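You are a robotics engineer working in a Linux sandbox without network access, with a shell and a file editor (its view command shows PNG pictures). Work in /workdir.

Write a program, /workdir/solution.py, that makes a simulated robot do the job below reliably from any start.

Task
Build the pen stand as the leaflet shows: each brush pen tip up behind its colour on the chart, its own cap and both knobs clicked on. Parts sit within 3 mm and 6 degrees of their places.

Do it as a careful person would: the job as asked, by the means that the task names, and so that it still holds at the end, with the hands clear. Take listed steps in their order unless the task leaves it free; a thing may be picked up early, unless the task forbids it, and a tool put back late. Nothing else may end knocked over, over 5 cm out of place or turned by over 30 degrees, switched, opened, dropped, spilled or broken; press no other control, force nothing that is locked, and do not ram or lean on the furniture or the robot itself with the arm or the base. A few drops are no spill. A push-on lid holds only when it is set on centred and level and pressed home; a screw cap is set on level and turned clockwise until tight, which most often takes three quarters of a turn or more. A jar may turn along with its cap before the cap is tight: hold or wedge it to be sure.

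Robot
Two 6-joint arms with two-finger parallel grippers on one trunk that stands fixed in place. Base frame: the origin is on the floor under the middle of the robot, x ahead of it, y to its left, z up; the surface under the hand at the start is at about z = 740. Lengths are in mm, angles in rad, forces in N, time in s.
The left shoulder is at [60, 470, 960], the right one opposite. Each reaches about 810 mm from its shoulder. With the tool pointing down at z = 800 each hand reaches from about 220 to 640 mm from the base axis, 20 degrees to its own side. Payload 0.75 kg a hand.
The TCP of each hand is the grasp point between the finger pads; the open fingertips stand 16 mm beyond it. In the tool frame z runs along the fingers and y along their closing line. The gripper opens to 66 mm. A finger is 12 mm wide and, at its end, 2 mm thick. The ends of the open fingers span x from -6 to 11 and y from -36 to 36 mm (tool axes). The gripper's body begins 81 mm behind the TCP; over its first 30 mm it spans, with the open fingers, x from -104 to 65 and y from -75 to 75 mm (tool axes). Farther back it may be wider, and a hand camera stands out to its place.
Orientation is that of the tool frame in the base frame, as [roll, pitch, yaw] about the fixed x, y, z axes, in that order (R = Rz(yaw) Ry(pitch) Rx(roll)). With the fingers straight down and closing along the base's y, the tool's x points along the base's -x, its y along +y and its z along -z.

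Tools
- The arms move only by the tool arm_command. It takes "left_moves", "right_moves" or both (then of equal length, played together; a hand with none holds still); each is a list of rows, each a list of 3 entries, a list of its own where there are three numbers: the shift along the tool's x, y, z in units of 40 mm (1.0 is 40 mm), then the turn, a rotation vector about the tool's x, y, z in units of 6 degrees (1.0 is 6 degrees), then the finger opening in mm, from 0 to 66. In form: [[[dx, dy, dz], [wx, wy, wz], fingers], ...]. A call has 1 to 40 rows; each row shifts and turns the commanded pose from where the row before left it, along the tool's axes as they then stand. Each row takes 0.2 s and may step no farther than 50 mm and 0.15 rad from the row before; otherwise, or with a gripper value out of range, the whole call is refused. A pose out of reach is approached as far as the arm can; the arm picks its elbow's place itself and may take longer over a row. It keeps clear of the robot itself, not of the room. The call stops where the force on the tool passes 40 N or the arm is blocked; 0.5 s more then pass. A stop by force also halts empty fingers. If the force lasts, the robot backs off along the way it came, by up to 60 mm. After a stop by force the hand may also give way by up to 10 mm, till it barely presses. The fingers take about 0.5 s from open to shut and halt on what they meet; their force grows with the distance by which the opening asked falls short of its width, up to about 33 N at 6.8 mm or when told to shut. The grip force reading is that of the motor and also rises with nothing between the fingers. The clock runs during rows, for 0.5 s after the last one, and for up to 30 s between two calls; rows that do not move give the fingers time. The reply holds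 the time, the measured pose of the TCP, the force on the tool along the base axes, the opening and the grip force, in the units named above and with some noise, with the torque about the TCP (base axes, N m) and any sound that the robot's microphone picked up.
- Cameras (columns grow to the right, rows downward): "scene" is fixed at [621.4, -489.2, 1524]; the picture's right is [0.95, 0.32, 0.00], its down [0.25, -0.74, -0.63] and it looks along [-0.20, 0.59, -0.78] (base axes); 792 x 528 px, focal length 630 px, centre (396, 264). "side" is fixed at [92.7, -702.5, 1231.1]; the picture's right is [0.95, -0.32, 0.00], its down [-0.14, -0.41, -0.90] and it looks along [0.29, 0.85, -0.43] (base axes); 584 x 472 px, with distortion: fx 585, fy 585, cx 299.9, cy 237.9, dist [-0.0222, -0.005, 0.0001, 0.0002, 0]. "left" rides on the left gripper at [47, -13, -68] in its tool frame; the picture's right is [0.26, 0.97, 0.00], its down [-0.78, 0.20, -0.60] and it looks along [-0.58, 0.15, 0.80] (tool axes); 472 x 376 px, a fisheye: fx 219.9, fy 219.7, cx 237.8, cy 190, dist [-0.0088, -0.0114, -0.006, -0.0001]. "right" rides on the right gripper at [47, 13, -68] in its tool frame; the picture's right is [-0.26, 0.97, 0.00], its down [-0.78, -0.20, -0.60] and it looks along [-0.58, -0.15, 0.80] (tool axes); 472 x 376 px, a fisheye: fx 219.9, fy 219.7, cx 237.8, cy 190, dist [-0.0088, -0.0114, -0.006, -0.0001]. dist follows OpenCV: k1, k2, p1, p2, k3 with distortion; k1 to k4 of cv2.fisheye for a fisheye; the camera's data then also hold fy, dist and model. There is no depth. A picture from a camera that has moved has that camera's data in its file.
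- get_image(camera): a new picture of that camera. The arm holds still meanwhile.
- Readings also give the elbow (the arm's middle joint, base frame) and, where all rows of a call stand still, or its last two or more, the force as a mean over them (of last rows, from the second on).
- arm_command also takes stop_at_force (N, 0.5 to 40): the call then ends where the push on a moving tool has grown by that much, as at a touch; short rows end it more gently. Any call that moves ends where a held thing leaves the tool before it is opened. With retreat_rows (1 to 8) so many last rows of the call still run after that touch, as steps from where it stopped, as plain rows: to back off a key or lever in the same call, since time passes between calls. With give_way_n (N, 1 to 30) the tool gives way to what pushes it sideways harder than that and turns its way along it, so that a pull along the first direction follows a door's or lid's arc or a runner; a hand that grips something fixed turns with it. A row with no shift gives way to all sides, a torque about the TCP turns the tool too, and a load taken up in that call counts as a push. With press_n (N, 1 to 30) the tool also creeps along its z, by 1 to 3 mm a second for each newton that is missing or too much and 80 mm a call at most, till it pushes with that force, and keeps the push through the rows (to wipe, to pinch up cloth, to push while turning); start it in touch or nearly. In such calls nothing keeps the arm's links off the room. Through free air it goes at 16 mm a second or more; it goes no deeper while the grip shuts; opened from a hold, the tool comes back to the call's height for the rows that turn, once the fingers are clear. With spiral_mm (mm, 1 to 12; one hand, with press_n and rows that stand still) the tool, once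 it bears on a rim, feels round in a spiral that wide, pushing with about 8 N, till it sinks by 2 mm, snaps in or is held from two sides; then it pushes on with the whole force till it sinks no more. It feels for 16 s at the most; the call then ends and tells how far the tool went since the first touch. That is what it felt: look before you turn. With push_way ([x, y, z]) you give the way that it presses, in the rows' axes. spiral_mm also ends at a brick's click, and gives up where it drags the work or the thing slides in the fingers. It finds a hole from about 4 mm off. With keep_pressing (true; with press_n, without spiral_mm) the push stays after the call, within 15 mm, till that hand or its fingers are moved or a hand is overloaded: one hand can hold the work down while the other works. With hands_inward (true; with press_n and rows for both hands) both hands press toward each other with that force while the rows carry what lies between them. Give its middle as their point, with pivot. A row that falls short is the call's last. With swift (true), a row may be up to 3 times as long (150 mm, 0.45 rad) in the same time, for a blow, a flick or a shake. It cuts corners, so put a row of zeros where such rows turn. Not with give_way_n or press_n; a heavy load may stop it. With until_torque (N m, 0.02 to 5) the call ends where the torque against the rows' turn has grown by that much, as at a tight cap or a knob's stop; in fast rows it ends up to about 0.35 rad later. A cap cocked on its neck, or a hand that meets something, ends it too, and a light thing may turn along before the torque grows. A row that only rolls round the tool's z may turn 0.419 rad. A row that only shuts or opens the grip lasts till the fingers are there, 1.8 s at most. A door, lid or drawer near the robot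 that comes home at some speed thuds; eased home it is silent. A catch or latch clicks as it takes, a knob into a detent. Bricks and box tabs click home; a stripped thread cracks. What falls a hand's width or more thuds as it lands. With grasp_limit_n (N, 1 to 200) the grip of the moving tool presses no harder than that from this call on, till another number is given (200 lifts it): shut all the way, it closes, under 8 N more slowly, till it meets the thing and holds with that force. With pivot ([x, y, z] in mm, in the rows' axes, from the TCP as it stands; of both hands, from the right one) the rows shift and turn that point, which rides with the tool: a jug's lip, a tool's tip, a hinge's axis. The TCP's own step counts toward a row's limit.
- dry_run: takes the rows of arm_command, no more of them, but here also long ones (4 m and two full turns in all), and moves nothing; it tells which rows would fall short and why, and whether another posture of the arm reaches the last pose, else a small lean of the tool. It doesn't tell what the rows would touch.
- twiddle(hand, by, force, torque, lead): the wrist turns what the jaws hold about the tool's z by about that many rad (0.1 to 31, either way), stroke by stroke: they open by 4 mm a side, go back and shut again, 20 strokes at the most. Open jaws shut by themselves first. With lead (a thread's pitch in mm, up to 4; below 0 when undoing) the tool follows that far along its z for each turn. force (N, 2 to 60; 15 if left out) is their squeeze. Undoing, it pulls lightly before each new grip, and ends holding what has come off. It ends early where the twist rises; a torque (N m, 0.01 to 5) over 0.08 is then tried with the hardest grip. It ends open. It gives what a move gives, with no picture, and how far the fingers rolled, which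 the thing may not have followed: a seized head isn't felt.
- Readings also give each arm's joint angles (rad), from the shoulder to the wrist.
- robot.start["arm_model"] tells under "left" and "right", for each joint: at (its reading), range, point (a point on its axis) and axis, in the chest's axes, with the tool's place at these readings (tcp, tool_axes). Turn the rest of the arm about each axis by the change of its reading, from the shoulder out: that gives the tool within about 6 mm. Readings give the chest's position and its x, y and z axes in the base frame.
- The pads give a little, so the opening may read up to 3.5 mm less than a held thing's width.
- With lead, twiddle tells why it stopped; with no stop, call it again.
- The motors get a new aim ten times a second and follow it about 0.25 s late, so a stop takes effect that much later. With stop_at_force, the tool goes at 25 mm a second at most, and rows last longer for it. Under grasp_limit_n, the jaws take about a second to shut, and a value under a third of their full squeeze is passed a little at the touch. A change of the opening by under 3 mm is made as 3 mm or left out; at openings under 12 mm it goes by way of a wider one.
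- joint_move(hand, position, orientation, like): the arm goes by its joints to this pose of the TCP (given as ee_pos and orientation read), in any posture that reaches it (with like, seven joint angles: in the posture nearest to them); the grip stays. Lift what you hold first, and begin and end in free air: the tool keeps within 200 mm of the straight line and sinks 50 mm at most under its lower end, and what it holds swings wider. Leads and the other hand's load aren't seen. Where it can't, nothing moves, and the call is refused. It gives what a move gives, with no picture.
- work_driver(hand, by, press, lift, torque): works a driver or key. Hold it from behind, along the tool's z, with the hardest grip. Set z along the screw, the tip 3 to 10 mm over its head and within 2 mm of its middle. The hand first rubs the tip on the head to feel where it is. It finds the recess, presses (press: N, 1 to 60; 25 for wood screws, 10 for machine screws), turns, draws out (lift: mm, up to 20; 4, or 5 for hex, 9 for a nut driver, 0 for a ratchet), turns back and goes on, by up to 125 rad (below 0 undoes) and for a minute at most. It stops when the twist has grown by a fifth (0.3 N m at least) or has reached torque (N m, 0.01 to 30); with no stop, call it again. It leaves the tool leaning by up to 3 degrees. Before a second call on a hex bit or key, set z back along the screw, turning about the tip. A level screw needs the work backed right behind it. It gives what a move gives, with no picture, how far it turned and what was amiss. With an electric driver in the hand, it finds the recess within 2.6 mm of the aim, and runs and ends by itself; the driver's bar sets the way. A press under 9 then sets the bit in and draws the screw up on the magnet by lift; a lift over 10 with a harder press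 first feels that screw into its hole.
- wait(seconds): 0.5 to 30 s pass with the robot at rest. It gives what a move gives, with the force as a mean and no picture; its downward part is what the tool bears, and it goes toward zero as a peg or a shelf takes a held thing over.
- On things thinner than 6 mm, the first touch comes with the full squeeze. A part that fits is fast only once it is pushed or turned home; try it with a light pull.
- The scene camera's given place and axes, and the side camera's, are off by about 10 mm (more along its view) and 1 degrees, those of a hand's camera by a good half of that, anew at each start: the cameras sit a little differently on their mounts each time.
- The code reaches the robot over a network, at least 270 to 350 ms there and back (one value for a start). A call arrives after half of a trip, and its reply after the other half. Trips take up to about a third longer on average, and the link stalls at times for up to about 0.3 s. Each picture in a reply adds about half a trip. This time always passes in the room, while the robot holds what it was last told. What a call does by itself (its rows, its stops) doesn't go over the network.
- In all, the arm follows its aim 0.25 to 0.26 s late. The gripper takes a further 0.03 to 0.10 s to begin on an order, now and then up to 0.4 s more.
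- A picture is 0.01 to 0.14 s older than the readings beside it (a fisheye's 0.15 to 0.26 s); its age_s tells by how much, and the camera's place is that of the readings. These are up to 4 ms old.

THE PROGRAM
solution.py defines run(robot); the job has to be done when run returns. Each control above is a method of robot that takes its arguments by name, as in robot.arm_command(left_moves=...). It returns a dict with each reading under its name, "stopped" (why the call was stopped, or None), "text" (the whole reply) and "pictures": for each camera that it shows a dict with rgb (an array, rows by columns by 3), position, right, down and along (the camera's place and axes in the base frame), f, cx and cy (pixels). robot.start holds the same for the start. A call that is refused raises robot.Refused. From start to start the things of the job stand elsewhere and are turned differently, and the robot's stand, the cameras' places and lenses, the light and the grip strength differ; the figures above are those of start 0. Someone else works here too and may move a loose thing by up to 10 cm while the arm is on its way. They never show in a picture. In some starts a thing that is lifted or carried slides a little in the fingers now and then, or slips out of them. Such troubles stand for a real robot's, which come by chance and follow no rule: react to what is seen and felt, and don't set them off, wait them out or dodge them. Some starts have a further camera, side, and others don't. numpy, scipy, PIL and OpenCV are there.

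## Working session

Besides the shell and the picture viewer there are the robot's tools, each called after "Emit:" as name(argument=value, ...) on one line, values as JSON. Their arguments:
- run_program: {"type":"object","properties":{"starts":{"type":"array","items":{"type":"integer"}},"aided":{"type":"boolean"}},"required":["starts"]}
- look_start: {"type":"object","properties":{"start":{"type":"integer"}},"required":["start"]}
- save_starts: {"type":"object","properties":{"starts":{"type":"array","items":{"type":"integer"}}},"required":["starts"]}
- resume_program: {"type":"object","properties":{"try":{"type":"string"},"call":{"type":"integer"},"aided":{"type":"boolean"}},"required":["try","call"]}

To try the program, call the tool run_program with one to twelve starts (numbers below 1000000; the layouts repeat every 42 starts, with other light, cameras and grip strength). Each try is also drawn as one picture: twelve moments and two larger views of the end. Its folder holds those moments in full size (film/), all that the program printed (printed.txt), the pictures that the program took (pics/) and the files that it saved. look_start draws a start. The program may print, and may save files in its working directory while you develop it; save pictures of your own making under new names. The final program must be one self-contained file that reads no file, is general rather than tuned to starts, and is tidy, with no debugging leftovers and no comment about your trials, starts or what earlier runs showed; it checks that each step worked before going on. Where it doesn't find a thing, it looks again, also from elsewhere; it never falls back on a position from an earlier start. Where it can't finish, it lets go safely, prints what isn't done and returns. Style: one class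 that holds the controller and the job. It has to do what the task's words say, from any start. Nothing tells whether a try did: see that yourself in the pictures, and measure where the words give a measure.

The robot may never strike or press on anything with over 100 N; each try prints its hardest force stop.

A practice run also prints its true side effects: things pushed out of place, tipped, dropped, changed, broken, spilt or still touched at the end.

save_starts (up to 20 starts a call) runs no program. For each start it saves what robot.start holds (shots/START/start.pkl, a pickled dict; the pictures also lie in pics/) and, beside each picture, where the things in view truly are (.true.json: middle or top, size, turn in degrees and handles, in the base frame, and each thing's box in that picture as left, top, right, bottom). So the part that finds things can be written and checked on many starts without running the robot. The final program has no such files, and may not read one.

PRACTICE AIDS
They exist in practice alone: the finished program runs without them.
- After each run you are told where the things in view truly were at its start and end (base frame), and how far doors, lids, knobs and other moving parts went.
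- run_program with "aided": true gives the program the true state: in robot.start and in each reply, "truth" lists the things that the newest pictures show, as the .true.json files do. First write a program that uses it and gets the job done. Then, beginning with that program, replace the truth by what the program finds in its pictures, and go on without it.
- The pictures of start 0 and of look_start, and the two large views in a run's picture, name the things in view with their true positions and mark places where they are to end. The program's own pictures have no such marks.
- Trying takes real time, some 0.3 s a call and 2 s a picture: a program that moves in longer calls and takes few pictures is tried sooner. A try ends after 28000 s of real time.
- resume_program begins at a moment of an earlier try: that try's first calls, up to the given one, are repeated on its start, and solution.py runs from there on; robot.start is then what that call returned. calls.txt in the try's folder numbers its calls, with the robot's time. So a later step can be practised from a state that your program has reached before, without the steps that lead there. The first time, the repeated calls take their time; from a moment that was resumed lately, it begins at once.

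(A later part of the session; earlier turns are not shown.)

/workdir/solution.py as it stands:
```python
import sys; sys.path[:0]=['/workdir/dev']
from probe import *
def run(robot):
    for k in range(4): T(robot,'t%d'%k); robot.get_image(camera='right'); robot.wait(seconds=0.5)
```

View /workdir/v/a.png

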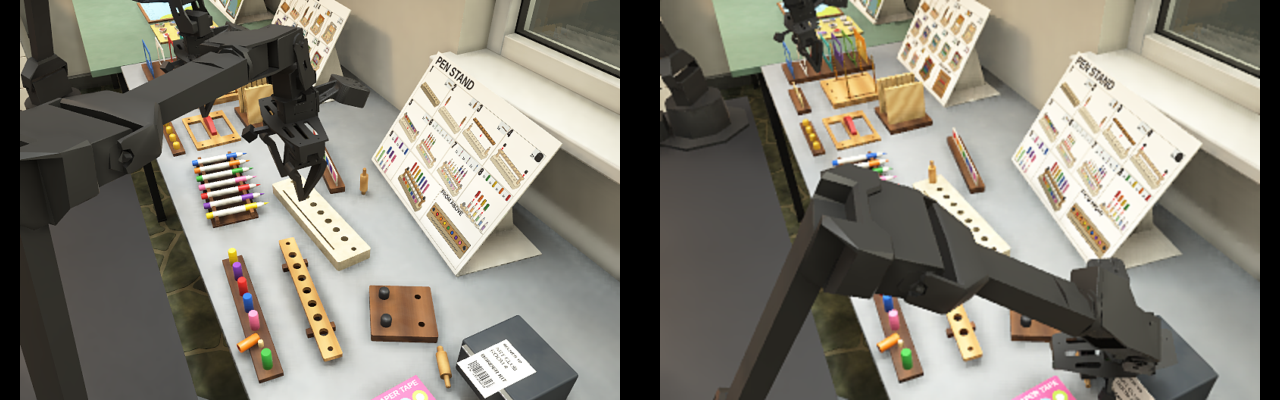

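```bash
cd /workdir; cp dev/full.py solution.py; cat solution.py; wc -l src/*; cat build.py; cat dev/exp.py
```

```text
import sys; sys.path[:0]=['/workdir/dev']
from exp import *
def run(robot): main(robot,upto=99)
  193 src/a_geometry.py
  332 src/b_shapes.py
  224 src/c_pictures.py
  243 src/d_filter.py
  226 src/e_motion.py
  133 src/f_find.py
  134 src/g_plan.py
  247 src/h_work.py
  275 src/i_job.py
    2 src/z_run.py
 2009 total
import glob,sys
s=''.join(open(f).read() for f in sorted(glob.glob('/workdir/src/[a-y]_*.py')))
s=s.rstrip('\n')+'\n\n\n'+open('/workdir/src/z_run.py').read()
open('/workdir/dev/core.py','w').write(s)
if len(sys.argv)>1: open('/workdir/solution.py','w').write(s)
print(len(s.splitlines()),'lines')
import sys; sys.path[:0]=['/workdir/dev']
from tap import *
import os
def err(ps,node,goal):
    T=ps.pose(node); e=between(goal,T); return np.r_[T[:3,3]-goal[:3,3],np.degrees(goal[:3,:3]@e[3:])]
def f(x):
    if isinstance(x,np.ndarray): return '['+' '.join(f'{v:.1f}' for v in x.ravel())+']'
    if isinstance(x,float): return f'{x:.2f}'
    return str(x)
class Dev(PenStand):
    base=0; todo=[]; ends=[]
    def n(s): return s.robot.n+s.base
    def log(s,*a): open('notes.txt','a').write(f'[{s.n()}] '+' '.join(map(f,a))+'\n')
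    def note(s,tag,*a):
        if tag=='track':
            view,part,marks,fits=a; s.picture(view,[*marks,part]); h=s.holder(part); e=between(inv(s.arms[h].grip.pose),part.local)
            return s.log(' track',view.hand[0],*[f'{r or 0:.2f}' for n,r in s.shown if n is not part],fits,np.r_[e[:3],np.degrees(e[3:])],'doubt',s.doubt(part),'w',s.arms[h].width,s.truth(part))
        if tag in('above','down','felt','in'):
            h=s.holder(a[0]); return s.log(' ',tag,err(s,*a),'F',s.force(h))
        if tag=='plan':
            part,hold,fin=a; g=hold.grip.pose
            return s.log('plan',part.name,'put' if s.holder(part) else 'take','GOAL' if fin else '',hold.hand,'grip',np.degrees(np.arccos(-g[2,2])),g[:3,3],'lean',np.degrees(np.arccos(-hold.tool[2,2])),'q',np.degrees(hold.q).round(),'gape',hold.gape,'cost',hold.cost)
        if tag=='seated':
            view,part,fits=a; b=s.belief(); s.believe(fits[0].belief); s.picture(view,[s.foot,part]); t=s.truth(part); s.believe(b)
            return s.log(' seated',view.hand[0],part.name,*[float(x.mean) for x in fits],s.clicked,t)
        if tag=='end':
            view,cap,end,sight=a; s.ends.append((s.n(),cap.name,view.lens,s.relation(s.arms[view.hand].camera,cap)[0],end,sight,s.shown[-1][1],s.pose(cap),s.robot.log[-1][2].get('truth')))
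            return s.log(' end',view.hand[0],cap.name,sight,s.shown[-1][1])
        s.log(tag,*a)
        if tag=='TROUBLE': print(s.n(),str(a[0])[:70])
    def order(s,hand,*a,**k):
        r=super().order(hand,*a,**k)
        t=[l[:90] for l in s.reading['text'].splitlines() if not l.startswith(('left','right','chest','time','stops so'))]
        if t: s.log('   TEXT',t)
        return r
    def truth(s,part):
        T=s.robot.log[-1][2].get('truth') or []; c=apply(s.pose(part),(part.shape.solid.cloud.max(0)+part.shape.solid.cloud.min(0))/2)
        key=part.name.replace(' pen',' brush pen').replace(' cap',' brush pen cap')
        T=[t for t in T if t['name'].endswith(key)]
        if not T: return ''
        t=min(T,key=lambda t:norm(c-t['centre'])); return f"true {[int(v) for v in t['centre']]} t{t.get('tilt')} est {f(c)}"
    def take_view(s,hand):
        s.shown=[]; s.last=super().take_view(hand); s.seen.append((s.n(),hand,s.flat(),{h:(a.width,a.holds and s.nodes.index(a.holds)) for h,a in s.arms.items()})); return s.last
    def flat(s):
        c,n,a=s.belief(); return c.astype('f4'),[(p if p is None or isinstance(p,str) else s.nodes.index(p),l) for p,l in n],a
    def unflat(s,b): s.believe((b[0].astype(float),[(s.nodes[p] if isinstance(p,int) else p,l) for p,l in b[1]],b[2]))
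    def match(s,view,node,*a,**k):
        r=super().match(view,node,*a,**k); s.shown.append((node,r)); return r
    def picture(s,view,nodes):
        im=draw(s,view,nodes); cv2.putText(im,f'{s.n()} {view.hand} '+' '.join(f'{n.name} {x or 0:.2f}' for n,x in s.shown),(5,25),0,.8,(0,255,255),2)
        cv2.imwrite(f'look_{s.n():04d}.jpg',im[...,::-1],[1,80])
    def look(s,hand,*nodes):
        r=super().look(hand,*nodes); s.picture(s.last,nodes); s.log(' look',hand[0],*[f'{n.name} {x and round(x,2)}' for n,x in s.shown],s.truth(nodes[-1])); return r
    def force(s,h): return np.array(s.reading.get(h+'_mean force') or s.reading[h+'_ft_force'])
    def install(s,part,place):
        if not s.holder(part): s.snaps[s.n()]=s.snapshot(part)
        super().install(part,place); s.log('=== done',part.name,round(s.reading['time']))
    def snapshot(s,part):
        ix=lambda n:n if n is None or isinstance(n,str) else s.nodes.index(n)
        return dict(part=s.nodes.index(part),cov=s.cov.copy(),nodes=[(ix(n.parent),n.local) for n in s.nodes],furniture=s.furniture,
            arms={h:{k:np.copy(v) if isinstance(v,np.ndarray) else v for k,v in vars(a).items() if k in('q','width','opening','offsets','aim','more_play')} for h,a in s.arms.items()},
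            lenses=s.lenses,more=[{k:v for k,v in vars(n).items() if k in('last','misses','source','odds')} for n in s.nodes],steps=[(ix(p),T) for p,T in s.todo])
    def restore(s,S):
        s.cov=S['cov']; s.furniture=S['furniture']; s.lenses=S['lenses']
        for n,(p,l) in zip(s.nodes,S['nodes']): n.parent=s.nodes[p] if isinstance(p,int) else p; n.local=l
        for n,m in zip(s.nodes,S.get('more',())): vars(n).update(m)
        for h,a in s.arms.items(): vars(a).update(S['arms'][h])
        s.todo=[(s.nodes[i],T) for i,T in S['steps']]
        return [p for p,_ in s.todo].index(s.nodes[S['part']])
    def carry_out(s,step): super().carry_out(step); return all(p in s.done for p,_ in step if p in(s.deck,*s.pillars))
    def find(s,part,views,*a):
        q=super().find(part,views,*a)
        if s.todo: s.log(' find',part.name,len(views),float(q),*([s.truth(part),'up',part.local[2,2]] if q else []))
        return q
    def steps(s):
        S=super().steps(); s.todo=sum(S,[]); return S
def main(robot,upto=99,resume=None,hook=None):
    tap=Tap(robot); t0=time.time()
    if resume:
        S=pickle.load(open(f'/workdir/runs/{resume[0]}/snaps.pkl','rb'))[resume[1]]; tap.start={**robot.start,'pictures':S['lenses']}
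    ps=Dev(tap); ps.snaps={}; ps.seen=[]; ps.shown=[]
    try:
        if resume: ps.base=resume[1]; k=ps.restore(S)
        elif upto==99: ps.build(); k=99
        else: ps.explore(); ps.steps(); k=0
        if hook: hook(ps)
        for st in ps.todo[k:upto]: ps.carry_out([st])
    except Exception: traceback.print_exc(file=sys.stdout,limit=-3)
    print('calls',tap.n,'real',round(time.time()-t0),'robot',round(tap.spent),'cpu',round(time.process_time()),'MB',resource.getrusage(0).ru_maxrss//1024)
    pickle.dump(ps.snaps,open('snaps.pkl','wb')); tap.dump(base=ps.base,seen=ps.seen,belief=ps.flat(),ends=ps.ends)
```

```bash
cd /workdir; cat src/a_geometry.py src/b_shapes.py
```

```text
"""Builds the pen stand with two arms, guided by the two hand cameras.

Models of the parts are fitted to the edges in the pictures. One Kalman filter
holds the places of all parts along with the errors of the joints and of the
camera mounts, so the robot calibrates itself while it works. Lengths are in mm,
poses are 4 x 4 matrices, and a small motion is a shift followed by a rotation
vector, both in the axes of the thing that moves.
"""
from functools import lru_cache
from itertools import product
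from types import SimpleNamespace

import cv2
import numpy as np
from numpy import radians
from numpy.linalg import inv, norm
from scipy.linalg import block_diag
from scipy.spatial import ConvexHull
from scipy.spatial.transform import Rotation

TABLE = 740.0
HANDS = ("left", "right")
OTHER = {"left": "right", "right": "left"}
SIDE = {"left": -1.0, "right": 1.0}
OPEN = 66.0


class Record(SimpleNamespace):
    """A bag of values that equals only itself."""
    __eq__, __ne__, __hash__ = object.__eq__, object.__ne__, object.__hash__


class Trouble(Exception):
    """A step did not work out."""


class Lost(Trouble):
    """A part is not where it was thought to be."""

    def __init__(self, part):
        super().__init__(f"the {part.name} is not where it should be")
        self.part = part


# ---------------------------------------------------------------- poses

def frame(axes=np.eye(3), origin=(0, 0, 0)):
    pose = np.eye(4)
    pose[:3, :3], pose[:3, 3] = axes, origin
    return pose


def shift(x=0.0, y=0.0, z=0.0):
    return frame(origin=(x, y, z))


def turn(axis, angle):
    i, j = {"x": (1, 2), "y": (2, 0), "z": (0, 1)}[axis]
    pose = np.eye(4)
    pose[i, i] = pose[j, j] = np.cos(angle)
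    pose[j, i], pose[i, j] = np.sin(angle), -np.sin(angle)
    return pose


def motion(step):
    return frame(cv2.Rodrigues(np.array(step[3:], float))[0], step[:3])


def between(a, b):
    """The motion that takes pose a to pose b."""
    step = inv(a) @ b
    return np.r_[step[:3, 3], Rotation.from_matrix(step[:3, :3]).as_rotvec()]


def adjoint(pose):
    """Carries a small motion from the axes of a pose to those it is given in."""
    x, y, z = pose[:3, 3]
    out = block_diag(pose[:3, :3], pose[:3, :3])
    out[:3, 3:] = np.array([[0, -z, y], [z, 0, -x], [-y, x, 0]]) @ pose[:3, :3]
    return out


def apply(pose, points):
    return np.asarray(points) @ pose[:3, :3].T + pose[:3, 3]


def unit(vectors):
    return vectors / (norm(vectors, axis=-1, keepdims=True) + 1e-12)


def spread(mm, degrees):
    """Standard deviations of a pose, one or three for the shift and for the turn."""
    return np.r_[np.ones(3) * mm, np.ones(3) * radians(degrees)]


# ---------------------------------------------------------------- the arms

UPPER_ARM, FOREARM, WRIST_TO_TCP, ELBOW_BEND = 305.9, 300.0, 199.7, 0.197
LOWEST = np.array([-3.0, -1.75, 0.1, -2.9, 0.25, -2.9])
HIGHEST = np.array([3.0, 1.19, 3.0, 2.9, 2.1, 2.9])
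REACH = 596.0
STIFFNESS = 1000 * np.array([280, 280, 220, 120, 140, 100])  # N mm per rad


def shoulder(hand):
    return np.array([60.0, -470.0 * SIDE[hand], 960.0])


def links(hand, q):
    """The frames at the six joints, and the tool's pose."""
    side = SIDE[hand]
    steps = (shift(*shoulder(hand)) @ turn("z", side * q[0]),
             turn("y", q[1] + ELBOW_BEND),
             shift(z=UPPER_ARM) @ turn("y", q[2] - ELBOW_BEND),
             shift(z=FOREARM) @ turn("z", side * q[3]),
             turn("y", q[4]), turn("z", side * q[5]), shift(z=WRIST_TO_TCP))
    frames = [steps[0]]
    for step in steps[1:]:
        frames.append(frames[-1] @ step)
    return frames


def forward(hand, q):
    return links(hand, q)[-1]


def jacobian(hand, q):
    """The tool's small motion for a turn of each joint."""
    *joints, tool = links(hand, q)
    up, across = np.array([0, 0, 0, 0, 0, SIDE[hand]]), np.array([0, 0, 0, 0, 1, 0])
    back = inv(tool)
    return np.array([adjoint(back @ joint) @ axis for joint, axis in
                     zip(joints, (up, across, across, up, across, up))]).T


def inverse(hand, tool, reach=REACH):
    """Joint angles for a pose of the tool, or None if there are none."""
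    side = SIDE[hand]
    x, y, z = wrist = tool[:3, 3] - WRIST_TO_TCP * tool[:3, 2] - shoulder(hand)
    span = norm(wrist)
    if not 170 < span < reach:
        return None
    heading, pitch = np.arctan2(y, x), np.arctan2(np.hypot(x, y), z)
    excess = UPPER_ARM ** 2 - FOREARM ** 2
    upper = pitch - np.arccos((span ** 2 + excess) / (2 * UPPER_ARM * span)) - ELBOW_BEND
    lower = pitch + np.arccos((span ** 2 - excess) / (2 * FOREARM * span))
    m = (turn("z", heading) @ turn("y", lower)).T @ tool
    q = np.array([side * heading, upper, lower - upper, side * np.arctan2(m[1, 2], m[0, 2]),
                  np.arccos(np.clip(m[2, 2], -1, 1)), side * np.arctan2(m[2, 1], -m[2, 0])])
    slack = 0.1 * (reach > REACH)
    return q if (q > LOWEST - slack).all() and (q < HIGHEST + slack).all() else None


def approach(hand, q, tool):
    """Joint angles near q that bring the tool to a pose near its own, as far as they can."""
    weights = 1 / spread(1, 0.5)
    for _ in range(4):
        slopes = jacobian(hand, q) * weights[:, None]
        wanted = between(forward(hand, q), tool) * weights
        step = np.linalg.solve(slopes.T @ slopes + 30 * np.eye(6), slopes.T @ wanted)
        q = q + np.clip(step, -0.1, 0.1)
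        q[2] = max(q[2], ELBOW_BEND + 0.15)
    return q


def play(hand, q):
    """Where the joints come to rest from their aim after turning forward, and backward."""
    frames = links(hand, q)
    load = np.hypot(*(np.mean([frames[k][:2, 3] for k in (2, 3, 6)], 0) - shoulder(hand)[:2]))
    sag = radians([0, load / 340 - 0.6, 0, 0, 0.15, 0])
    friction = radians([0.12, load / 690 + 0.22, 0.36, 0.12, 0.15, 0.12])
    return np.array([sag - friction, sag + friction])


def pointing(heading, lean, roll=0.0):
    """The tool leaning from straight down toward a heading, all in degrees."""
    return (turn("z", radians(heading)) @ turn("y", radians(180 - lean))
            @ turn("z", radians(roll)))


def rest_posture(hand):
    return inverse(hand, shift(340, -330 * SIDE[hand], 1000) @ pointing(0, 10))


def subdivided(hand, a, b, pace):
    """Postures from after a up to b, no farther apart than one row may step."""
    probes = [forward(hand, q) for q in np.linspace(a, b, 5)]
    steps = np.array([between(*pair) for pair in zip(probes, probes[1:])])
    count = max(4 * norm(steps[:, :3], axis=1).max() / pace, abs(b - a).max() / 0.18,
                4 * norm(steps[:, 3:], axis=1).max() / 0.125)
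    return np.linspace(a, b, int(count) + 2)[1:]


# ---------------------------------------------------------------- materials

COLOURS = ("red", "orange", "yellow", "green", "blue", "purple", "pink")
PAINT = {"red": (215, 45, 40), "orange": (240, 135, 40), "yellow": (240, 215, 55),
         "green": (60, 165, 65), "blue": (40, 100, 205), "purple": (130, 55, 185),
         "pink": (240, 125, 185)}

# For each material, the mix of red, green and blue that drops across its outline.
TINT = {name: unit(np.array(rgb) - np.mean(rgb)) for name, rgb in PAINT.items()}
TINT.update(cream=np.array([0.5, 0.4, 0.1]), tan=np.array([0.7, 0.0, -0.9]),
            white=np.array([0.0, 0.3, 0.7]), black=np.array([-1.0, -0.2, 0.5]),
            dark=np.array([-0.5, -0.3, -0.2]))
# Other materials are also told by any change of colour, as shade may darken them.
BY_TINT_ALONE = ("cream", "dark")

# Least and greatest hue in degrees and least and greatest saturation: first as the
# material is, then as it comes out where the picture is overexposed.
HUES = {"red": ((-9, 8, 0.5, 1), (-15, 12, 0.35, 1)),
        "orange": ((19, 36, 0.62, 1), (24, 44, 0.35, 1)),
        "yellow": ((48, 64, 0.5, 1), (53, 72, 0.25, 1)),
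        "green": ((105, 145, 0.35, 1), (105, 150, 0.3, 1)),
        "blue": ((205, 232, 0.45, 1), (190, 230, 0.35, 1)),
        "purple": ((255, 288, 0.35, 1), (255, 292, 0.3, 1)),
        "pink": ((308, 340, 0.25, 0.6), (295, 340, 0.14, 0.6)),
        "tan": ((27, 44, 0.33, 0.62), (32, 65, 0.16, 0.55)),
        "brown": ((10, 27, 0.25, 0.62), (15, 30, 0.2, 0.4))}


# ---------------------------------------------------------------- shapes

def oblong(x0, x1, y0, y1, z):
    return np.array([(x0, y0, z), (x1, y0, z), (x1, y1, z), (x0, y1, z)], float)


def ring(radius, z, count=10):
    angles = np.arange(count) * 2 * np.pi / count
    return np.c_[radius * np.cos(angles), radius * np.sin(angles), np.full(count, z)]


def block(x0, x1, y0, y1, z0, z1):
    return oblong(x0, x1, y0, y1, z0), oblong(x0, x1, y0, y1, z1)


def drum(radius, z0, z1, top_radius=None):
    return ring(1.03 * radius, z0), ring(1.03 * (top_radius or radius), z1)


def solid(*pieces, pitch=7.0):
    """Convex pieces, each between two polygons, as planes and as points on their edges."""
    planes, cloud = [], []
    for low, high in pieces:
        planes.append(np.unique(ConvexHull(np.r_[low, high]).equations.round(4), axis=0))
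        for a, b in zip(np.r_[low, low, high],
                        np.r_[high, np.roll(low, 1, 0), np.roll(high, 1, 0)]):
            cloud.append(np.linspace(a, b, int(norm(b - a) / pitch) + 1, endpoint=False))
    return Record(planes=planes, cloud=np.unique(np.vstack(cloud), axis=0))


def gather(posed):
    """Joins (solid, pose) pairs into one solid with its planes in one table."""
    planes, cloud = [], []
    for body, pose in posed:
        back = inv(pose)
        planes += [piece @ back for piece in body.planes]
        cloud.append(apply(pose, body.cloud))
    return Record(planes=planes, cloud=np.vstack(cloud), table=np.vstack(planes),
                  starts=np.cumsum([0] + [len(piece) for piece in planes[:-1]]))


def distance(points, body):
    """How far each point at least lies from a gathered solid; below 0 inside."""
    heights = np.float32(body.table) @ np.float32(np.c_[points, np.ones(len(points))].T)
    ends = np.r_[body.starts[1:], len(heights)]
    return np.min([heights[a:b].max(0) for a, b in zip(body.starts, ends)], 0)


def hidden(eye, points, body):
    """Which points a gathered solid hides from the eye."""
    rays = points - eye
    rays *= 1 - 2.5 / norm(rays, axis=1, keepdims=True)
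    height = (body.table @ np.r_[eye, 1])[:, None]
    slope = body.table[:, :3] @ rays.T + 1e-9
    crossing = -height / slope
    enter = np.maximum.reduceat(np.where(slope < 0, crossing, 0), body.starts)
    leave = np.minimum.reduceat(np.where(slope > 0, crossing, 1), body.starts)
    return (np.maximum(enter, 0) < np.minimum(leave, 1)).any(0)


def line(a, b, outward, material, pitch=2.5):
    """Samples of an edge: points, tangents, the way out of the material, the material."""
    a, b = np.array(a, float), np.array(b, float)
    count = int(np.clip(norm(b - a) / pitch, 1, 36))
    points = a + (b - a) * (np.arange(count)[:, None] + 0.5) / count
    return points, np.tile(unit(b - a), (count, 1)), np.tile(outward, (count, 1)), material


def hole(x, y, z, radius):
    inward = -ring(1, 0, 16)
    return (x, y, z) - radius * inward, np.cross((0, 0, 1), inward), inward, "cream"


def turned_edges(profile, eye):
    """What shows of a turned part: its outline and the borders of its colours."""
    faces = [(np.array(a[:2], float), np.array(b[:2], float), a[2])
             for a, b in zip(profile, profile[1:])]
    around, up = ring(1, 0, 36), np.array([0.0, 0, 1])
    ways = [unit(b - a) for a, b, _ in faces]
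    seen = [way[1] * (around @ eye - a[0]) - way[0] * (eye[2] - a[1]) > 0
            for way, (a, _, _) in zip(ways, faces)]
    edges = []
    for k, (a, b, material) in enumerate(faces):
        dr, dz = ways[k]
        cosine = (a[0] + dr * (eye[2] - a[1]) / max(dz, 1e-6)) / np.hypot(*eye[:2])
        if abs(cosine) < 1 and norm(b - a) > 3 and material:
            for angle in np.arctan2(eye[1], eye[0]) + np.arccos(cosine) * np.array([-1, 1]):
                out = np.array([np.cos(angle), np.sin(angle), 0])
                edges.append(line(a[0] * out + a[1] * up, b[0] * out + b[1] * up,
                                  dz * out - dr * up, material, 2.0))
        for step, (radius, z) in ((-1, a), (1, b)):
            if radius > 3 and material:
                j = k + step
                convex = step * (dr * ways[j][1] - dz * ways[j][0]) > 0
                border = material in COLOURS and faces[j][2] != material
                out = around[seen[k] & np.where(seen[j], border, convex and bool(faces[j][2]))]
                edges.append((radius * out + z * up, np.cross(up, out),
                              step * (dr * out + dz * up), material))
    return edges


def turned(profile, *pieces, **more):
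    """A round part. Its profile lists (radius, height, material up to the next entry)."""
    return Record(edges=lambda eye: turned_edges(profile, eye), solid=solid(*pieces),
                  round=True, **more)


def plate(length, width, low, high, material, marks, **more):
    """A flat part, seen by the outline of its top and by the marks on that."""
    corners = oblong(-length / 2, length / 2, -width / 2, width / 2, high)

    def edges(eye):
        found = list(marks)
        for a, b in zip(corners, np.roll(corners, -1, 0)):
            way = unit(b - a)
            out = np.cross(way, (0, 0, 1))
            found.append(line(a + 5 * way, b - 5 * way, out,
                              "cream" if out @ (eye - a) > 0 else material, 5.0))
        return found if eye[2] > high + 10 else []

    body = solid(block(-length / 2, length / 2, -width / 2, width / 2, low, high))
    return Record(edges=edges, solid=body, round=False, **more)


def chart_edges(eye):
    y = 1.5 * np.sign(eye[1])
    found = [line((-109, -y, 40), (109, -y, 40), (0, -y, 1), "cream", 5.0)]
    found += [line((x, y, 15), (x, y, 38), (x, 0, 0), "cream") for x in (-112, 112)]
    for x, colour in zip(PEN_X, COLOURS if y < 0 else ()):
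        for s in (-1, 1):
            found += [line((x - 9, y, 26 + 9 * s), (x + 9, y, 26 + 9 * s), (0, 0, s), colour, 4),
                      line((x + 12 * s, y, 20), (x + 12 * s, y, 32), (s, 0, 0), colour, 4)]
    return found


def spots(material, weight, points):
    """Points that tell a part by showing a material (weight above 0) or not showing it."""
    return material, weight, np.array(points, float)


def grips(width, places, leans, depths=(4, 10)):
    """Poses of the tool on a part: at places (x, z, cost), leaning from its upright."""
    return [Record(pose=shift(x, 0, z) @ pointing(0, lean, roll) @ shift(-2.5, 0, -depth),
                   width=width, slack=0, cost=cost + 0.05 * depth + (lean / 75) ** 2 + roll / 400)
            for (x, z, cost), lean, roll, depth in product(places, leans, (0, 180), depths)]


def nudges(height):
    """Poses of the tool with the lowest corner of its shut fingertips on top of a part."""
    return [Record(pose=shift(z=height) @ pointing(0, lean, roll) @ shift(-corner, 0, -15),
                   width=0, slack=0, cost=(lean / 50) ** 2 + roll / 400)
            for lean in range(10, 80, 10) for roll, corner in ((0, 7), (180, 0))]


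def laid_down(middle, radius, yaws):
    return [turn("z", radians(yaw)) @ shift(-middle, 0, radius) @ LYING for yaw in yaws]


def column(z0, z1, count=4):
    return np.linspace((0, 0, z0), (0, 0, z1), count)


def sleeve(radius, z0, z1):
    return np.vstack([ring(radius, z, 4) for z in np.linspace(z0, z1, 3)])


# The foot's frame lies in the middle of its top: x along the holes, the slot toward -y.
PEN_X = 32.0 * np.arange(-3, 4)
PILLAR_X = (-130.0, 130.0)
ROW_Y, SLOT_Y = 8.0, -26.0
HOLE_DEPTH, PEG_LENGTH, DECK_Z, DECK_THICKNESS, CAP_Z = 14.0, 12.0, 40.0, 8.0, 96.0
LYING = turn("y", np.pi / 2)

FOOT = plate(
    294, 76, -24, 0, "cream",
    [hole(x, ROW_Y, 0, 7.5) for x in PEN_X] + [hole(x, ROW_Y, 0, 5) for x in PILLAR_X]
    + [line((-110, SLOT_Y + 1.8 * s, 0), (110, SLOT_Y + 1.8 * s, 0), (0, -s, 0), "cream", 8)
       for s in (-1, 1)],
    spots=[spots("cream", 1, [(x, y, 0) for x in 32 * np.arange(-3.5, 4) for y in (-12, 8, 30)]
                 + [(x, y, 0) for x in (-141, 141) for y in (-28, -10, 28)]),
           spots("cream", -0.5, [(x, ROW_Y, 0) for x in (*PEN_X, *PILLAR_X)]),
           spots("cream", -0.5, [(x, y, 0) for x in (-154, 154) for y in (-25, 0, 25)]
                 + [(x, y, 0) for x in PEN_X for y in (-45, 45)])],
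    rests=[shift(z=24)], rack=None)
DECK = plate(
    290, 32, 0, 8, "tan",
    [hole(x, 0, 8, 7.6) for x in PEN_X] + [hole(x, 0, 8, 4.4) for x in PILLAR_X],
    spots=[spots("tan", 1, [(x, y, 8) for x in (*32 * np.arange(-3.5, 4), -140, 140)
                            for y in (-10, 0, 10)]),
           spots("tan", -0.5, [(x, y, 8) for x in PEN_X for y in (-26, 26)]),
           spots("tan", -0.5, [(x, 0, 8) for x in (*PEN_X, -154, 154, -160, 160)])],
    rests=[shift(z=12), shift()], stopovers=[], entry=19.5, rims=[19.5], snap=0,
    hangs=[shift(z=19.5)] + [shift(z=10) @ turn("y", tilt) for tilt in (-0.075, 0.075)],
    rack=solid(block(-82, -68, -25, 25, -12, 0), block(68, 82, -25, 25, -12, 0),
               block(-68, 68, -8, 8, -12, 0)),
    grips=grips(32, [(x, 4, (x / 70) ** 2) for x in (0, -25, 25, -50, 50, -102, 102)],
                range(-54, 55, 9), (4, 9)))
CHART = Record(
    edges=chart_edges, solid=solid(block(-112, 112, -1.5, 1.5, 0, 40)), round=False,
    spots=[spots(colour, 1 / 7, [(x + dx, -1.5, 26) for dx in (-6, 0, 6)])
           for x, colour in zip(PEN_X, COLOURS)],
    rests=[shift(z=5)], stopovers=[], entry=6, rims=[6], snap=0,
    hangs=[shift(z=7) @ turn("y", tilt) for tilt in (-0.063, 0.063)],
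    rack=solid(block(-119, 119, -17, 17, -5, 11)),
    grips=grips(3, [(x, z, (100 - abs(x)) / 15 + (z - 27) / 10)
                    for x in (-100, 100, -80, 80, -55, 55, -28, 28, 0) for z in (27, 31, 35)],
                range(-48, 49, 8), (9,)))
PILLAR = turned(
    [(0, 0, "tan"), (4.6, 0, "tan"), (4.6, 12, "tan"), (9, 12, "tan"), (9, 52, "tan"),
     (4, 52, "tan"), (4, 69.5, None), (2.5, 71.5, None), (0, 71.5, None)],
    drum(4.6, 0, 12), drum(9, 12, 52), drum(4, 52, 71.5),
    spots=[spots("tan", 1, column(14, 62, 5)), spots("tan", -1, sleeve(19, 16, 60))],
    rests=[shift(), shift(z=9) @ LYING], entry=12, rims=[12], snap=0, rack=None,
    hangs=[shift(z=12)],
    grips=grips(18, [(0, 36, 0), (0, 45, 0.4)], (0, 15, 27, 38, 48, 56, 64, 76, 90))
    + grips(8, [(0, 63, 12)], (38, 48, 56, 64, 72)))
KNOB = turned(
    [(0, 0, "black"), (9.5, 0, "black"), (9.5, 13, "black"), (8.4, 16, "black"),
     (5.5, 18, "black"), (0, 18, None)], drum(9.5, 0, 18),
    spots=[spots("black", 1, np.r_[ring(5, 6, 4), ring(4, 12, 4)]),
           spots("black", -1, ring(18, 9, 8)), spots("brown", 0.4, ring(19, 0, 8))],
    rests=[shift(z=16), shift(), shift(z=9.5) @ LYING], entry=12, rims=[11], snap=3,
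    stopovers=[shift()], hangs=[shift(z=11)], rack=None, nudges=nudges(18),
    grips=grips(19, [(0, 9, 0)], (0, 15, 25, 35, 43, 50), (7, 10)))
PEN = {colour: turned(
    [(0, 0, colour), (6, 0, colour), (7, 1, colour), (7, 13, "white"), (7, 85, colour),
     (7, 112, "white"), (5.8, 112, "white"), (5.8, 119, "white"), (2.5, 128, colour),
     (0.5, 137, colour), (0, 137, None)], drum(7, 0, 112), drum(5.8, 112, 137, 1.5),
    spots=[spots(colour, 0.6, column(89, 108)), spots(colour, 0.4, column(4, 9, 2)),
           spots(colour, -0.6, column(25, 73)), spots(colour, -0.4, sleeve(15, 90, 108))],
    rests=[shift(z=18.5) @ LYING, shift(z=7) @ LYING], entry=62, rims=[62, 14], snap=0,
    stopovers=laid_down(68, 7, (-50, 0, 50)), hangs=[shift(z=14)],
    rack=solid(block(12.5, 18.5, -22, 22, 10, 106), block(0, 18.5, -22, 22, 10, 27),
               block(0, 18.5, -22, 22, 88, 107)),
    grips=grips(14, [(0, 36, 0.3), (0, 56, 0), (0, 75, 0.2), (0, 81, 0.2), (0, 100, 0)],
                (20, 33, 45, 53, 60, 68, 78, 90, 105, 120), (7, 11))) for colour in COLOURS}
CAP = {colour: turned(
    [(0, 0, colour), (8.5, 0, colour), (7.9, 36, colour), (0, 36, None)], drum(8.5, 0, 36, 7.9),
    spots=[spots(colour, 1, column(5, 31)), spots(colour, -0.6, sleeve(17, 6, 30)),
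           spots(colour, -0.4, [(0, 0, -12), (0, 0, 48)])],
    rests=[shift(z=10), shift(), shift(z=18.5) @ LYING, shift(z=8.5) @ LYING], entry=25,
    rims=[8], snap=5, rack=None, nudges=nudges(36), hangs=[shift(z=8)],
    stopovers=[shift()] + laid_down(18, 8.3, (0, 180)),
    grips=grips(17, [(0, 24, 0), (0, 30, 0.2)], (0, 15, 27, 38, 48, 56, 64, 76, 90), (6, 10))
    + grips(17, [(0, 5, 2), (0, 11, 1), (0, 17, 0.5)], (64, 76, 90), (5, 10))
    + grips(17, [(0, 12, 0)], (130, 155), (6,)))
    for colour in COLOURS}
CAP_REVERSED = shift(z=36) @ turn("x", np.pi)
PEG = solid(block(-20, 20, -21, 21, 0, 10), drum(5.5, 10, 23))
STAND = solid(block(-300, 182, -700, 700, 600, 843), block(-60, 140, 390, 550, 843, 1010),
              block(-60, 140, -550, -390, 843, 1010), pitch=25)
KNOB_RACK = solid(block(-27, 87, -57, 57, -16, 0))
# The chart goes in with either lower corner first, short of the slot's end. It is let go
# with that corner halfway in, and leaning off the deck, which leaves room for a finger.
CHART_ENTRIES = [shift(end * 108.5, 0, HOLE_DEPTH) @ turn("x", radians(3)) @ shift(z=-6)
                 @ turn("y", end * radians(slope)) @ shift(-end * 112)
                 for end, slope in product((-1, 1), (2.5, 10, 18))]


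@lru_cache(maxsize=None)
def gripper(opening, whole=True, fingers=True):
    """The solid of a hand in its tool frame, with or without its body and its fingers."""
    sections = [oblong(-1.5, 8.5, 0, 2, 15), oblong(-18, 17.6, 4, 21.7, -30),
                oblong(-30, 28, 7, 34, -62)]
    pieces = []
    for side in (-1, 1):
        cuts = [(section + (0, opening / 2, 0)) * (1, side, 1) for section in sections]
        pieces += zip(cuts, cuts[1:])
    reach = opening / 2 + 34
    body = (block(-30, 27, -reach, reach, -80, -62), block(-37, 32, -75, 75, -110, -79),
            block(-110, -37, -28, 28, -140, -92), block(32, 63, -28, 28, -105, -70),
            block(-40, 35, -38, 38, -225, -110))
    return solid(*pieces * fingers, *body * whole, pitch=10.0 if whole else 4.0)


def finger_edges(opening):
    """The sharp edges of a hand's own fingers, as its camera sees them."""
    found = []
    for side in (-1, 1):
        def at(x, y, z):
            return x, side * (opening / 2 + y), z
        found += [line(at(8.7, 2.3, 14), at(16.5, 19.5, -25), (0, side, 0), "dark", 1.5),
                  line(at(-1.8, -0.07, 13.6), at(-21.3, 5.47, -40), (0, -side, 0), "dark", 2),
                  line(at(-0.5, -0.15, 14.65), at(7.5, -0.06, 14.87), (0, -side, 0), "dark", 1)]
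    return found


def clearance(body, pose, scene):
    """The gap between a gathered solid at a pose and a gathered scene with the table."""
    cloud = apply(pose, body.cloud)
    low, high = cloud.min(0) - 30, cloud.max(0) + 30
    near = scene.cloud[((scene.cloud > low) & (scene.cloud < high)).all(1)]
    gap = min(cloud[:, 2].min() - TABLE, distance(cloud, scene).min())
    return min(gap, distance(apply(inv(pose), near), body).min(initial=30))


def resting_error(shape, pose, mm, degrees, unevenness=0.4):
    """How far a part that rests on something may be off a pose, in its own axes."""
    if abs(pose[2, 2]) > 0.8:
        return spread((mm, mm, unevenness),
                      (unevenness, unevenness, 0 if shape.round else degrees / 2))
    return spread((unevenness, 1.5 * mm, mm), (1.5 * degrees, unevenness, 0))
```

```bash
cd /workdir; cat src/d_filter.py
```

```text
# ---------------------------------------------------------------- the robot and its job

JOINT_ERROR = radians([1.2, 0.6, 0.6, 3.0, 2.0, 3.0])
MOUNT_ERROR = spread((4.5, 4.5, 8), 0.6)
WOBBLE = spread(0.5, 0.15)
MODEL_ERROR = spread(0.06, 0.05)

SURE = 0.95  # the quality of a find that needs no further search


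class PenStand:
    """The controller of both arms, and the job."""

    def __init__(self, robot):
        self.robot = robot
        self.cov = np.zeros((0, 0))
        self.nodes = []
        self.arms = {hand: self.new_arm(hand) for hand in HANDS}
        self.foot = self.new_node("foot", FOOT)
        self.pillars = [self.new_node("pillar", PILLAR) for _ in PILLAR_X]
        self.deck = self.new_node("deck", DECK)
        self.knobs = [self.new_node("knob", KNOB) for _ in PILLAR_X]
        self.chart = self.new_node("chart", CHART)
        self.pens = [self.new_node(colour + " pen", PEN[colour]) for colour in COLOURS]
        self.caps = [self.new_node(colour + " cap", CAP[colour]) for colour in COLOURS]
        self.parts, self.done = [node for node in self.nodes if node.shape], [self.foot]
        unexplored = solid(block(150, 900, -900, 900, 0, 75), pitch=300)
        self.furniture = [(STAND, np.eye(4)), (unexplored, shift(z=TABLE))]
        self.lenses = {hand: robot.start["pictures"][hand] for hand in HANDS}
        self.reading, self.clicked, self.shunned = robot.start, False, []
        self.adopt(robot.start)

    # ------------------------------------------------------------ what is where

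    def new_node(self, name, shape=None, parent=None, local=None, error=np.zeros(6)):
        """Adds six states to the filter: the pose of a thing in its parent's frame."""
        node = Record(name=name, shape=shape, parent=parent, local=local, misses=[],
                      at=slice(len(self.cov), len(self.cov) + 6))
        self.cov = block_diag(self.cov, np.diag(error ** 2))
        self.nodes.append(node)
        return node

    def new_arm(self, hand):
        start, picture = self.robot.start, self.robot.start["pictures"][hand]
        axes = np.array([picture[way] for way in ("right", "down", "along")]).T
        camera = frame(Rotation.from_matrix(axes).as_matrix(), picture["position"])
        q = self.read_joints(start, hand)
        mount = inv(forward(hand, q)) @ camera
        joints = self.new_node("joints", error=JOINT_ERROR)
        tool = self.new_node("tool", None, hand, np.eye(4), WOBBLE)
        return Record(
            q=q, width=OPEN, opening=OPEN, offsets=np.zeros(6), joints=joints,
            tool=tool, camera=self.new_node("camera", None, tool, mount, MOUNT_ERROR),
            aim=q - play(hand, q).mean(0), more_play=np.zeros((2, 6)), holds=None, grip=None,
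            adrift=False)

    @staticmethod
    def read_joints(reading, hand):
        """The six joint angles, steadied by the finer reading of the tool's pose."""
        axes = Rotation.from_euler("xyz", reading[hand + "_orientation"]).as_matrix()
        read = frame(axes, reading[hand + "_ee_pos"])
        q = np.delete(reading[hand + "_joint angles"], 2)
        slopes, stiffness = jacobian(hand, q), np.diag(1 / spread(0.1, 0.03) ** 2)
        return q + np.linalg.solve(slopes.T @ stiffness @ slopes + np.eye(6) / 0.001 ** 2,
                                   slopes.T @ stiffness @ between(forward(hand, q), read))

    def adopt(self, reading):
        for hand, arm in self.arms.items():
            arm.width = reading[hand + "_gripper_width"]
            self.suppose(hand, self.read_joints(reading, hand))

    def suppose(self, hand, q):
        """Takes an arm to stand at these readings. Its wobble fades as it moves."""
        arm = self.arms[hand]
        moved, arm.q = abs(q - arm.q).max(), q
        if moved > 0.0015:
            kept, at = 0.9 * np.exp(-moved / 0.6), arm.tool.at
            arm.tool.local = motion(kept * between(np.eye(4), arm.tool.local))
            self.cov[at] *= kept
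            self.cov[:, at] *= kept
            self.loosen(arm.tool, np.sqrt(1 - kept ** 2) * WOBBLE)

    def pose(self, node):
        if node.parent is None:
            return node.local
        if node.parent in HANDS:
            arm = self.arms[node.parent]
            return forward(node.parent, arm.q + arm.offsets) @ node.local
        return self.pose(node.parent) @ node.local

    def middle(self, part):
        return apply(self.pose(part), part.shape.solid.cloud.mean(0))

    def sensitivity(self, node):
        """How a node's pose follows the states of the filter."""
        rows = np.zeros((6, len(self.cov)))
        if node.parent in HANDS:
            arm = self.arms[node.parent]
            rows[:, arm.joints.at] = jacobian(node.parent, arm.q + arm.offsets)
        elif node.parent:
            rows = adjoint(inv(node.local)) @ self.sensitivity(node.parent)
        rows[:, node.at] += np.eye(6)
        return rows

    def relation(self, base, node):
        """A node's pose in another's frame, and how that follows the states."""
        pose = inv(self.pose(base)) @ self.pose(node)
        return pose, self.sensitivity(node) - adjoint(inv(pose)) @ self.sensitivity(base)

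    def loosen(self, node, error):
        self.cov[node.at, node.at] += np.diag(error ** 2)

    def assume(self, node, parent, local, error):
        """Forgets what was known of a node and starts from a new guess."""
        node.parent, node.local = parent, local
        self.cov[node.at] = self.cov[:, node.at] = 0
        self.loosen(node, error)

    def correct(self, change):
        for arm in self.arms.values():
            arm.offsets = arm.offsets + change[arm.joints.at]
        for node in self.nodes:
            if node.local is not None:
                node.local = node.local @ motion(change[node.at])

    def narrow(self, rows, told):
        """Lessens the uncertainty by the information that a picture told about a pose."""
        shared = rows @ self.cov
        cov = shared @ rows.T + np.diag(MODEL_ERROR ** 2)
        self.cov = self.cov - shared.T @ np.linalg.solve(np.eye(6) + told @ cov, told) @ shared
        self.cov = (self.cov + self.cov.T) / 2

    def belief(self):
        return (self.cov.copy(), [(node.parent, node.local) for node in self.nodes],
                [(arm.offsets, arm.q) for arm in self.arms.values()])

    def believe(self, belief):
        self.cov = belief[0].copy()
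        for node, (parent, local) in zip(self.nodes, belief[1]):
            node.parent, node.local = parent, local
        for arm, (offsets, q) in zip(self.arms.values(), belief[2]):
            arm.offsets, arm.q = offsets, q

    def solids(self, but=(), seen_by=None):
        """The hands and all known parts as (solid, pose) pairs."""
        things = [(arm.tool, gripper(round(arm.width + 1.4 * bool(arm.holds)), hand != seen_by))
                  for hand, arm in self.arms.items()]
        things += [(part, part.shape.solid) for part in self.parts if part.local is not None]
        return [(body, self.pose(node)) for node, body in things if node not in but]

    # ------------------------------------------------------------ seeing

    def take_view(self, hand):
        picture = self.robot.get_image(camera=hand)["pictures"][hand]
        return self.new_view(hand, picture, self.reading)

    def new_view(self, hand, picture, reading):
        rgb = cv2.GaussianBlur(np.float32(picture["rgb"]), (0, 0), 0.6)
        return Record(hand=hand, rgb=rgb, lens=picture, reading=reading,
                      pose=self.pose(self.arms[hand].camera))

    def prepare(self, view):
        """Readies a view for a search: where hands do not block it, and the table's colour."""
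        self.adopt(view.reading)
        view.pose = self.pose(self.arms[view.hand].camera)
        height, width = view.rgb.shape[:2]
        pixels = np.dstack(np.meshgrid(np.arange(0, width, 4), np.arange(0, height, 4))) + 1.5
        flat = (pixels - (view.lens["cx"], view.lens["cy"])) / view.lens["f"]
        angle = norm(flat, axis=2, keepdims=True)
        rays = np.dstack([unit(flat) * np.sin(angle), np.cos(angle)]).reshape(-1, 3)
        hands = gather(self.solids(self.parts, view.hand))
        blocked = hidden(view.pose[:3, 3], apply(view.pose, 400 * rays), hands)
        free = np.float32(framed(view, pixels) & ~blocked.reshape(angle.shape[:2]))
        free = cv2.erode(free, np.ones((3, 3)))
        downward = (rays @ view.pose[2, :3] < -0.7).reshape(free.shape)
        table = np.median(view.rgb[1::4, 1::4][(free > 0) & downward], axis=0)
        view.brightness, view.cast = table.mean(), table / table.mean()
        view.white = np.maximum(np.percentile(view.rgb, 99.5, axis=(0, 1)), 215)
        view.free = cv2.resize(free, (width, height))
        self.adopt(self.reading)
        return view

    def outline(self, view, node, pose):
        """The edges of a node, at a pose in the camera's frame, that the picture can show."""
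        eye = inv(pose)[:3, 3]
        arm = self.arms[view.hand]
        groups = node.shape.edges(eye) if node.shape else finger_edges(arm.width)
        if not groups:
            return None
        points, tangents, outward = (np.vstack([g[k] for g in groups]) for k in range(3))
        materials = np.concatenate([[g[3]] * len(g[0]) for g in groups])
        aside = np.cross(tangents, points - eye)
        keep = framed(view, project(view, apply(pose, points)))
        keep &= norm(aside, axis=1) > 0.15 * norm(points - eye, axis=1)
        aside = unit(aside) * np.sign((aside * outward).sum(1, keepdims=True))
        aside *= 2.2 * norm(points - eye, axis=1, keepdims=True) / view.lens["f"]
        is_round = bool(node.shape and node.shape.round)
        if is_round:
            keep &= ~hidden(eye, points + aside, gather([(node.shape.solid, np.eye(4))]))
        others, world = gather(self.solids([node], view.hand)), self.pose(arm.camera) @ pose
        for side in (aside, -aside):
            keep[keep] &= ~hidden(apply(world, eye), apply(world, (points + side)[keep]), others)
        if keep.sum() < 10:
            return None
        return Record(points=points[keep], tangents=tangents[keep], outward=outward[keep],
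                      materials=materials[keep], worth=1 - 0.8 * (materials[keep] == "white"),
                      round=is_round)

    def match(self, view, node, enough=0.55):
        """Fits a node to a picture and, if it fits, learns from that.

        Gives the share of its edges that were found, or None if it is out of sight.
        """
        camera, before = self.arms[view.hand].camera, self.belief()
        # A part in the camera's own hand shows the same errors in every picture.
        trust = 0.25 if node is self.arms[view.hand].holds else 1.0
        for last in (False, True):
            pose, rows = self.relation(camera, node)
            cov = rows @ self.cov @ rows.T + np.diag(MODEL_ERROR ** 2)
            edges, fits = self.outline(view, node, pose), []
            guesses = [rough_fit(view, edges, pose, cov) if edges and not last else np.zeros(6)]
            if node in (self.foot, self.deck) and cov[0, 0] > 4 ** 2 and not last:
                # A row of holes also fits when it is one hole off.
                guesses += [guesses[0] + (pitch, 0, 0, 0, 0, 0) for pitch in (-32, 32)]
            for step in guesses:
                if step.any():
                    edges = self.outline(view, node, pose @ motion(step))
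                if edges:
                    fits.append(fine_fit(view, edges, pose, cov, step, trust))
            if not fits:
                self.believe(before)
                return None
            step, told, share = max(fits, key=lambda fit: fit[2])
            pull = np.linalg.solve(cov, step)
            if share < enough or step @ pull > 40:
                self.believe(before)
                return min(share, enough - 0.01)
            self.correct(self.cov @ rows.T @ pull)
            if (abs(step) < spread(3, 1.5)).all():
                break
        self.narrow(rows, told)
        return share
```

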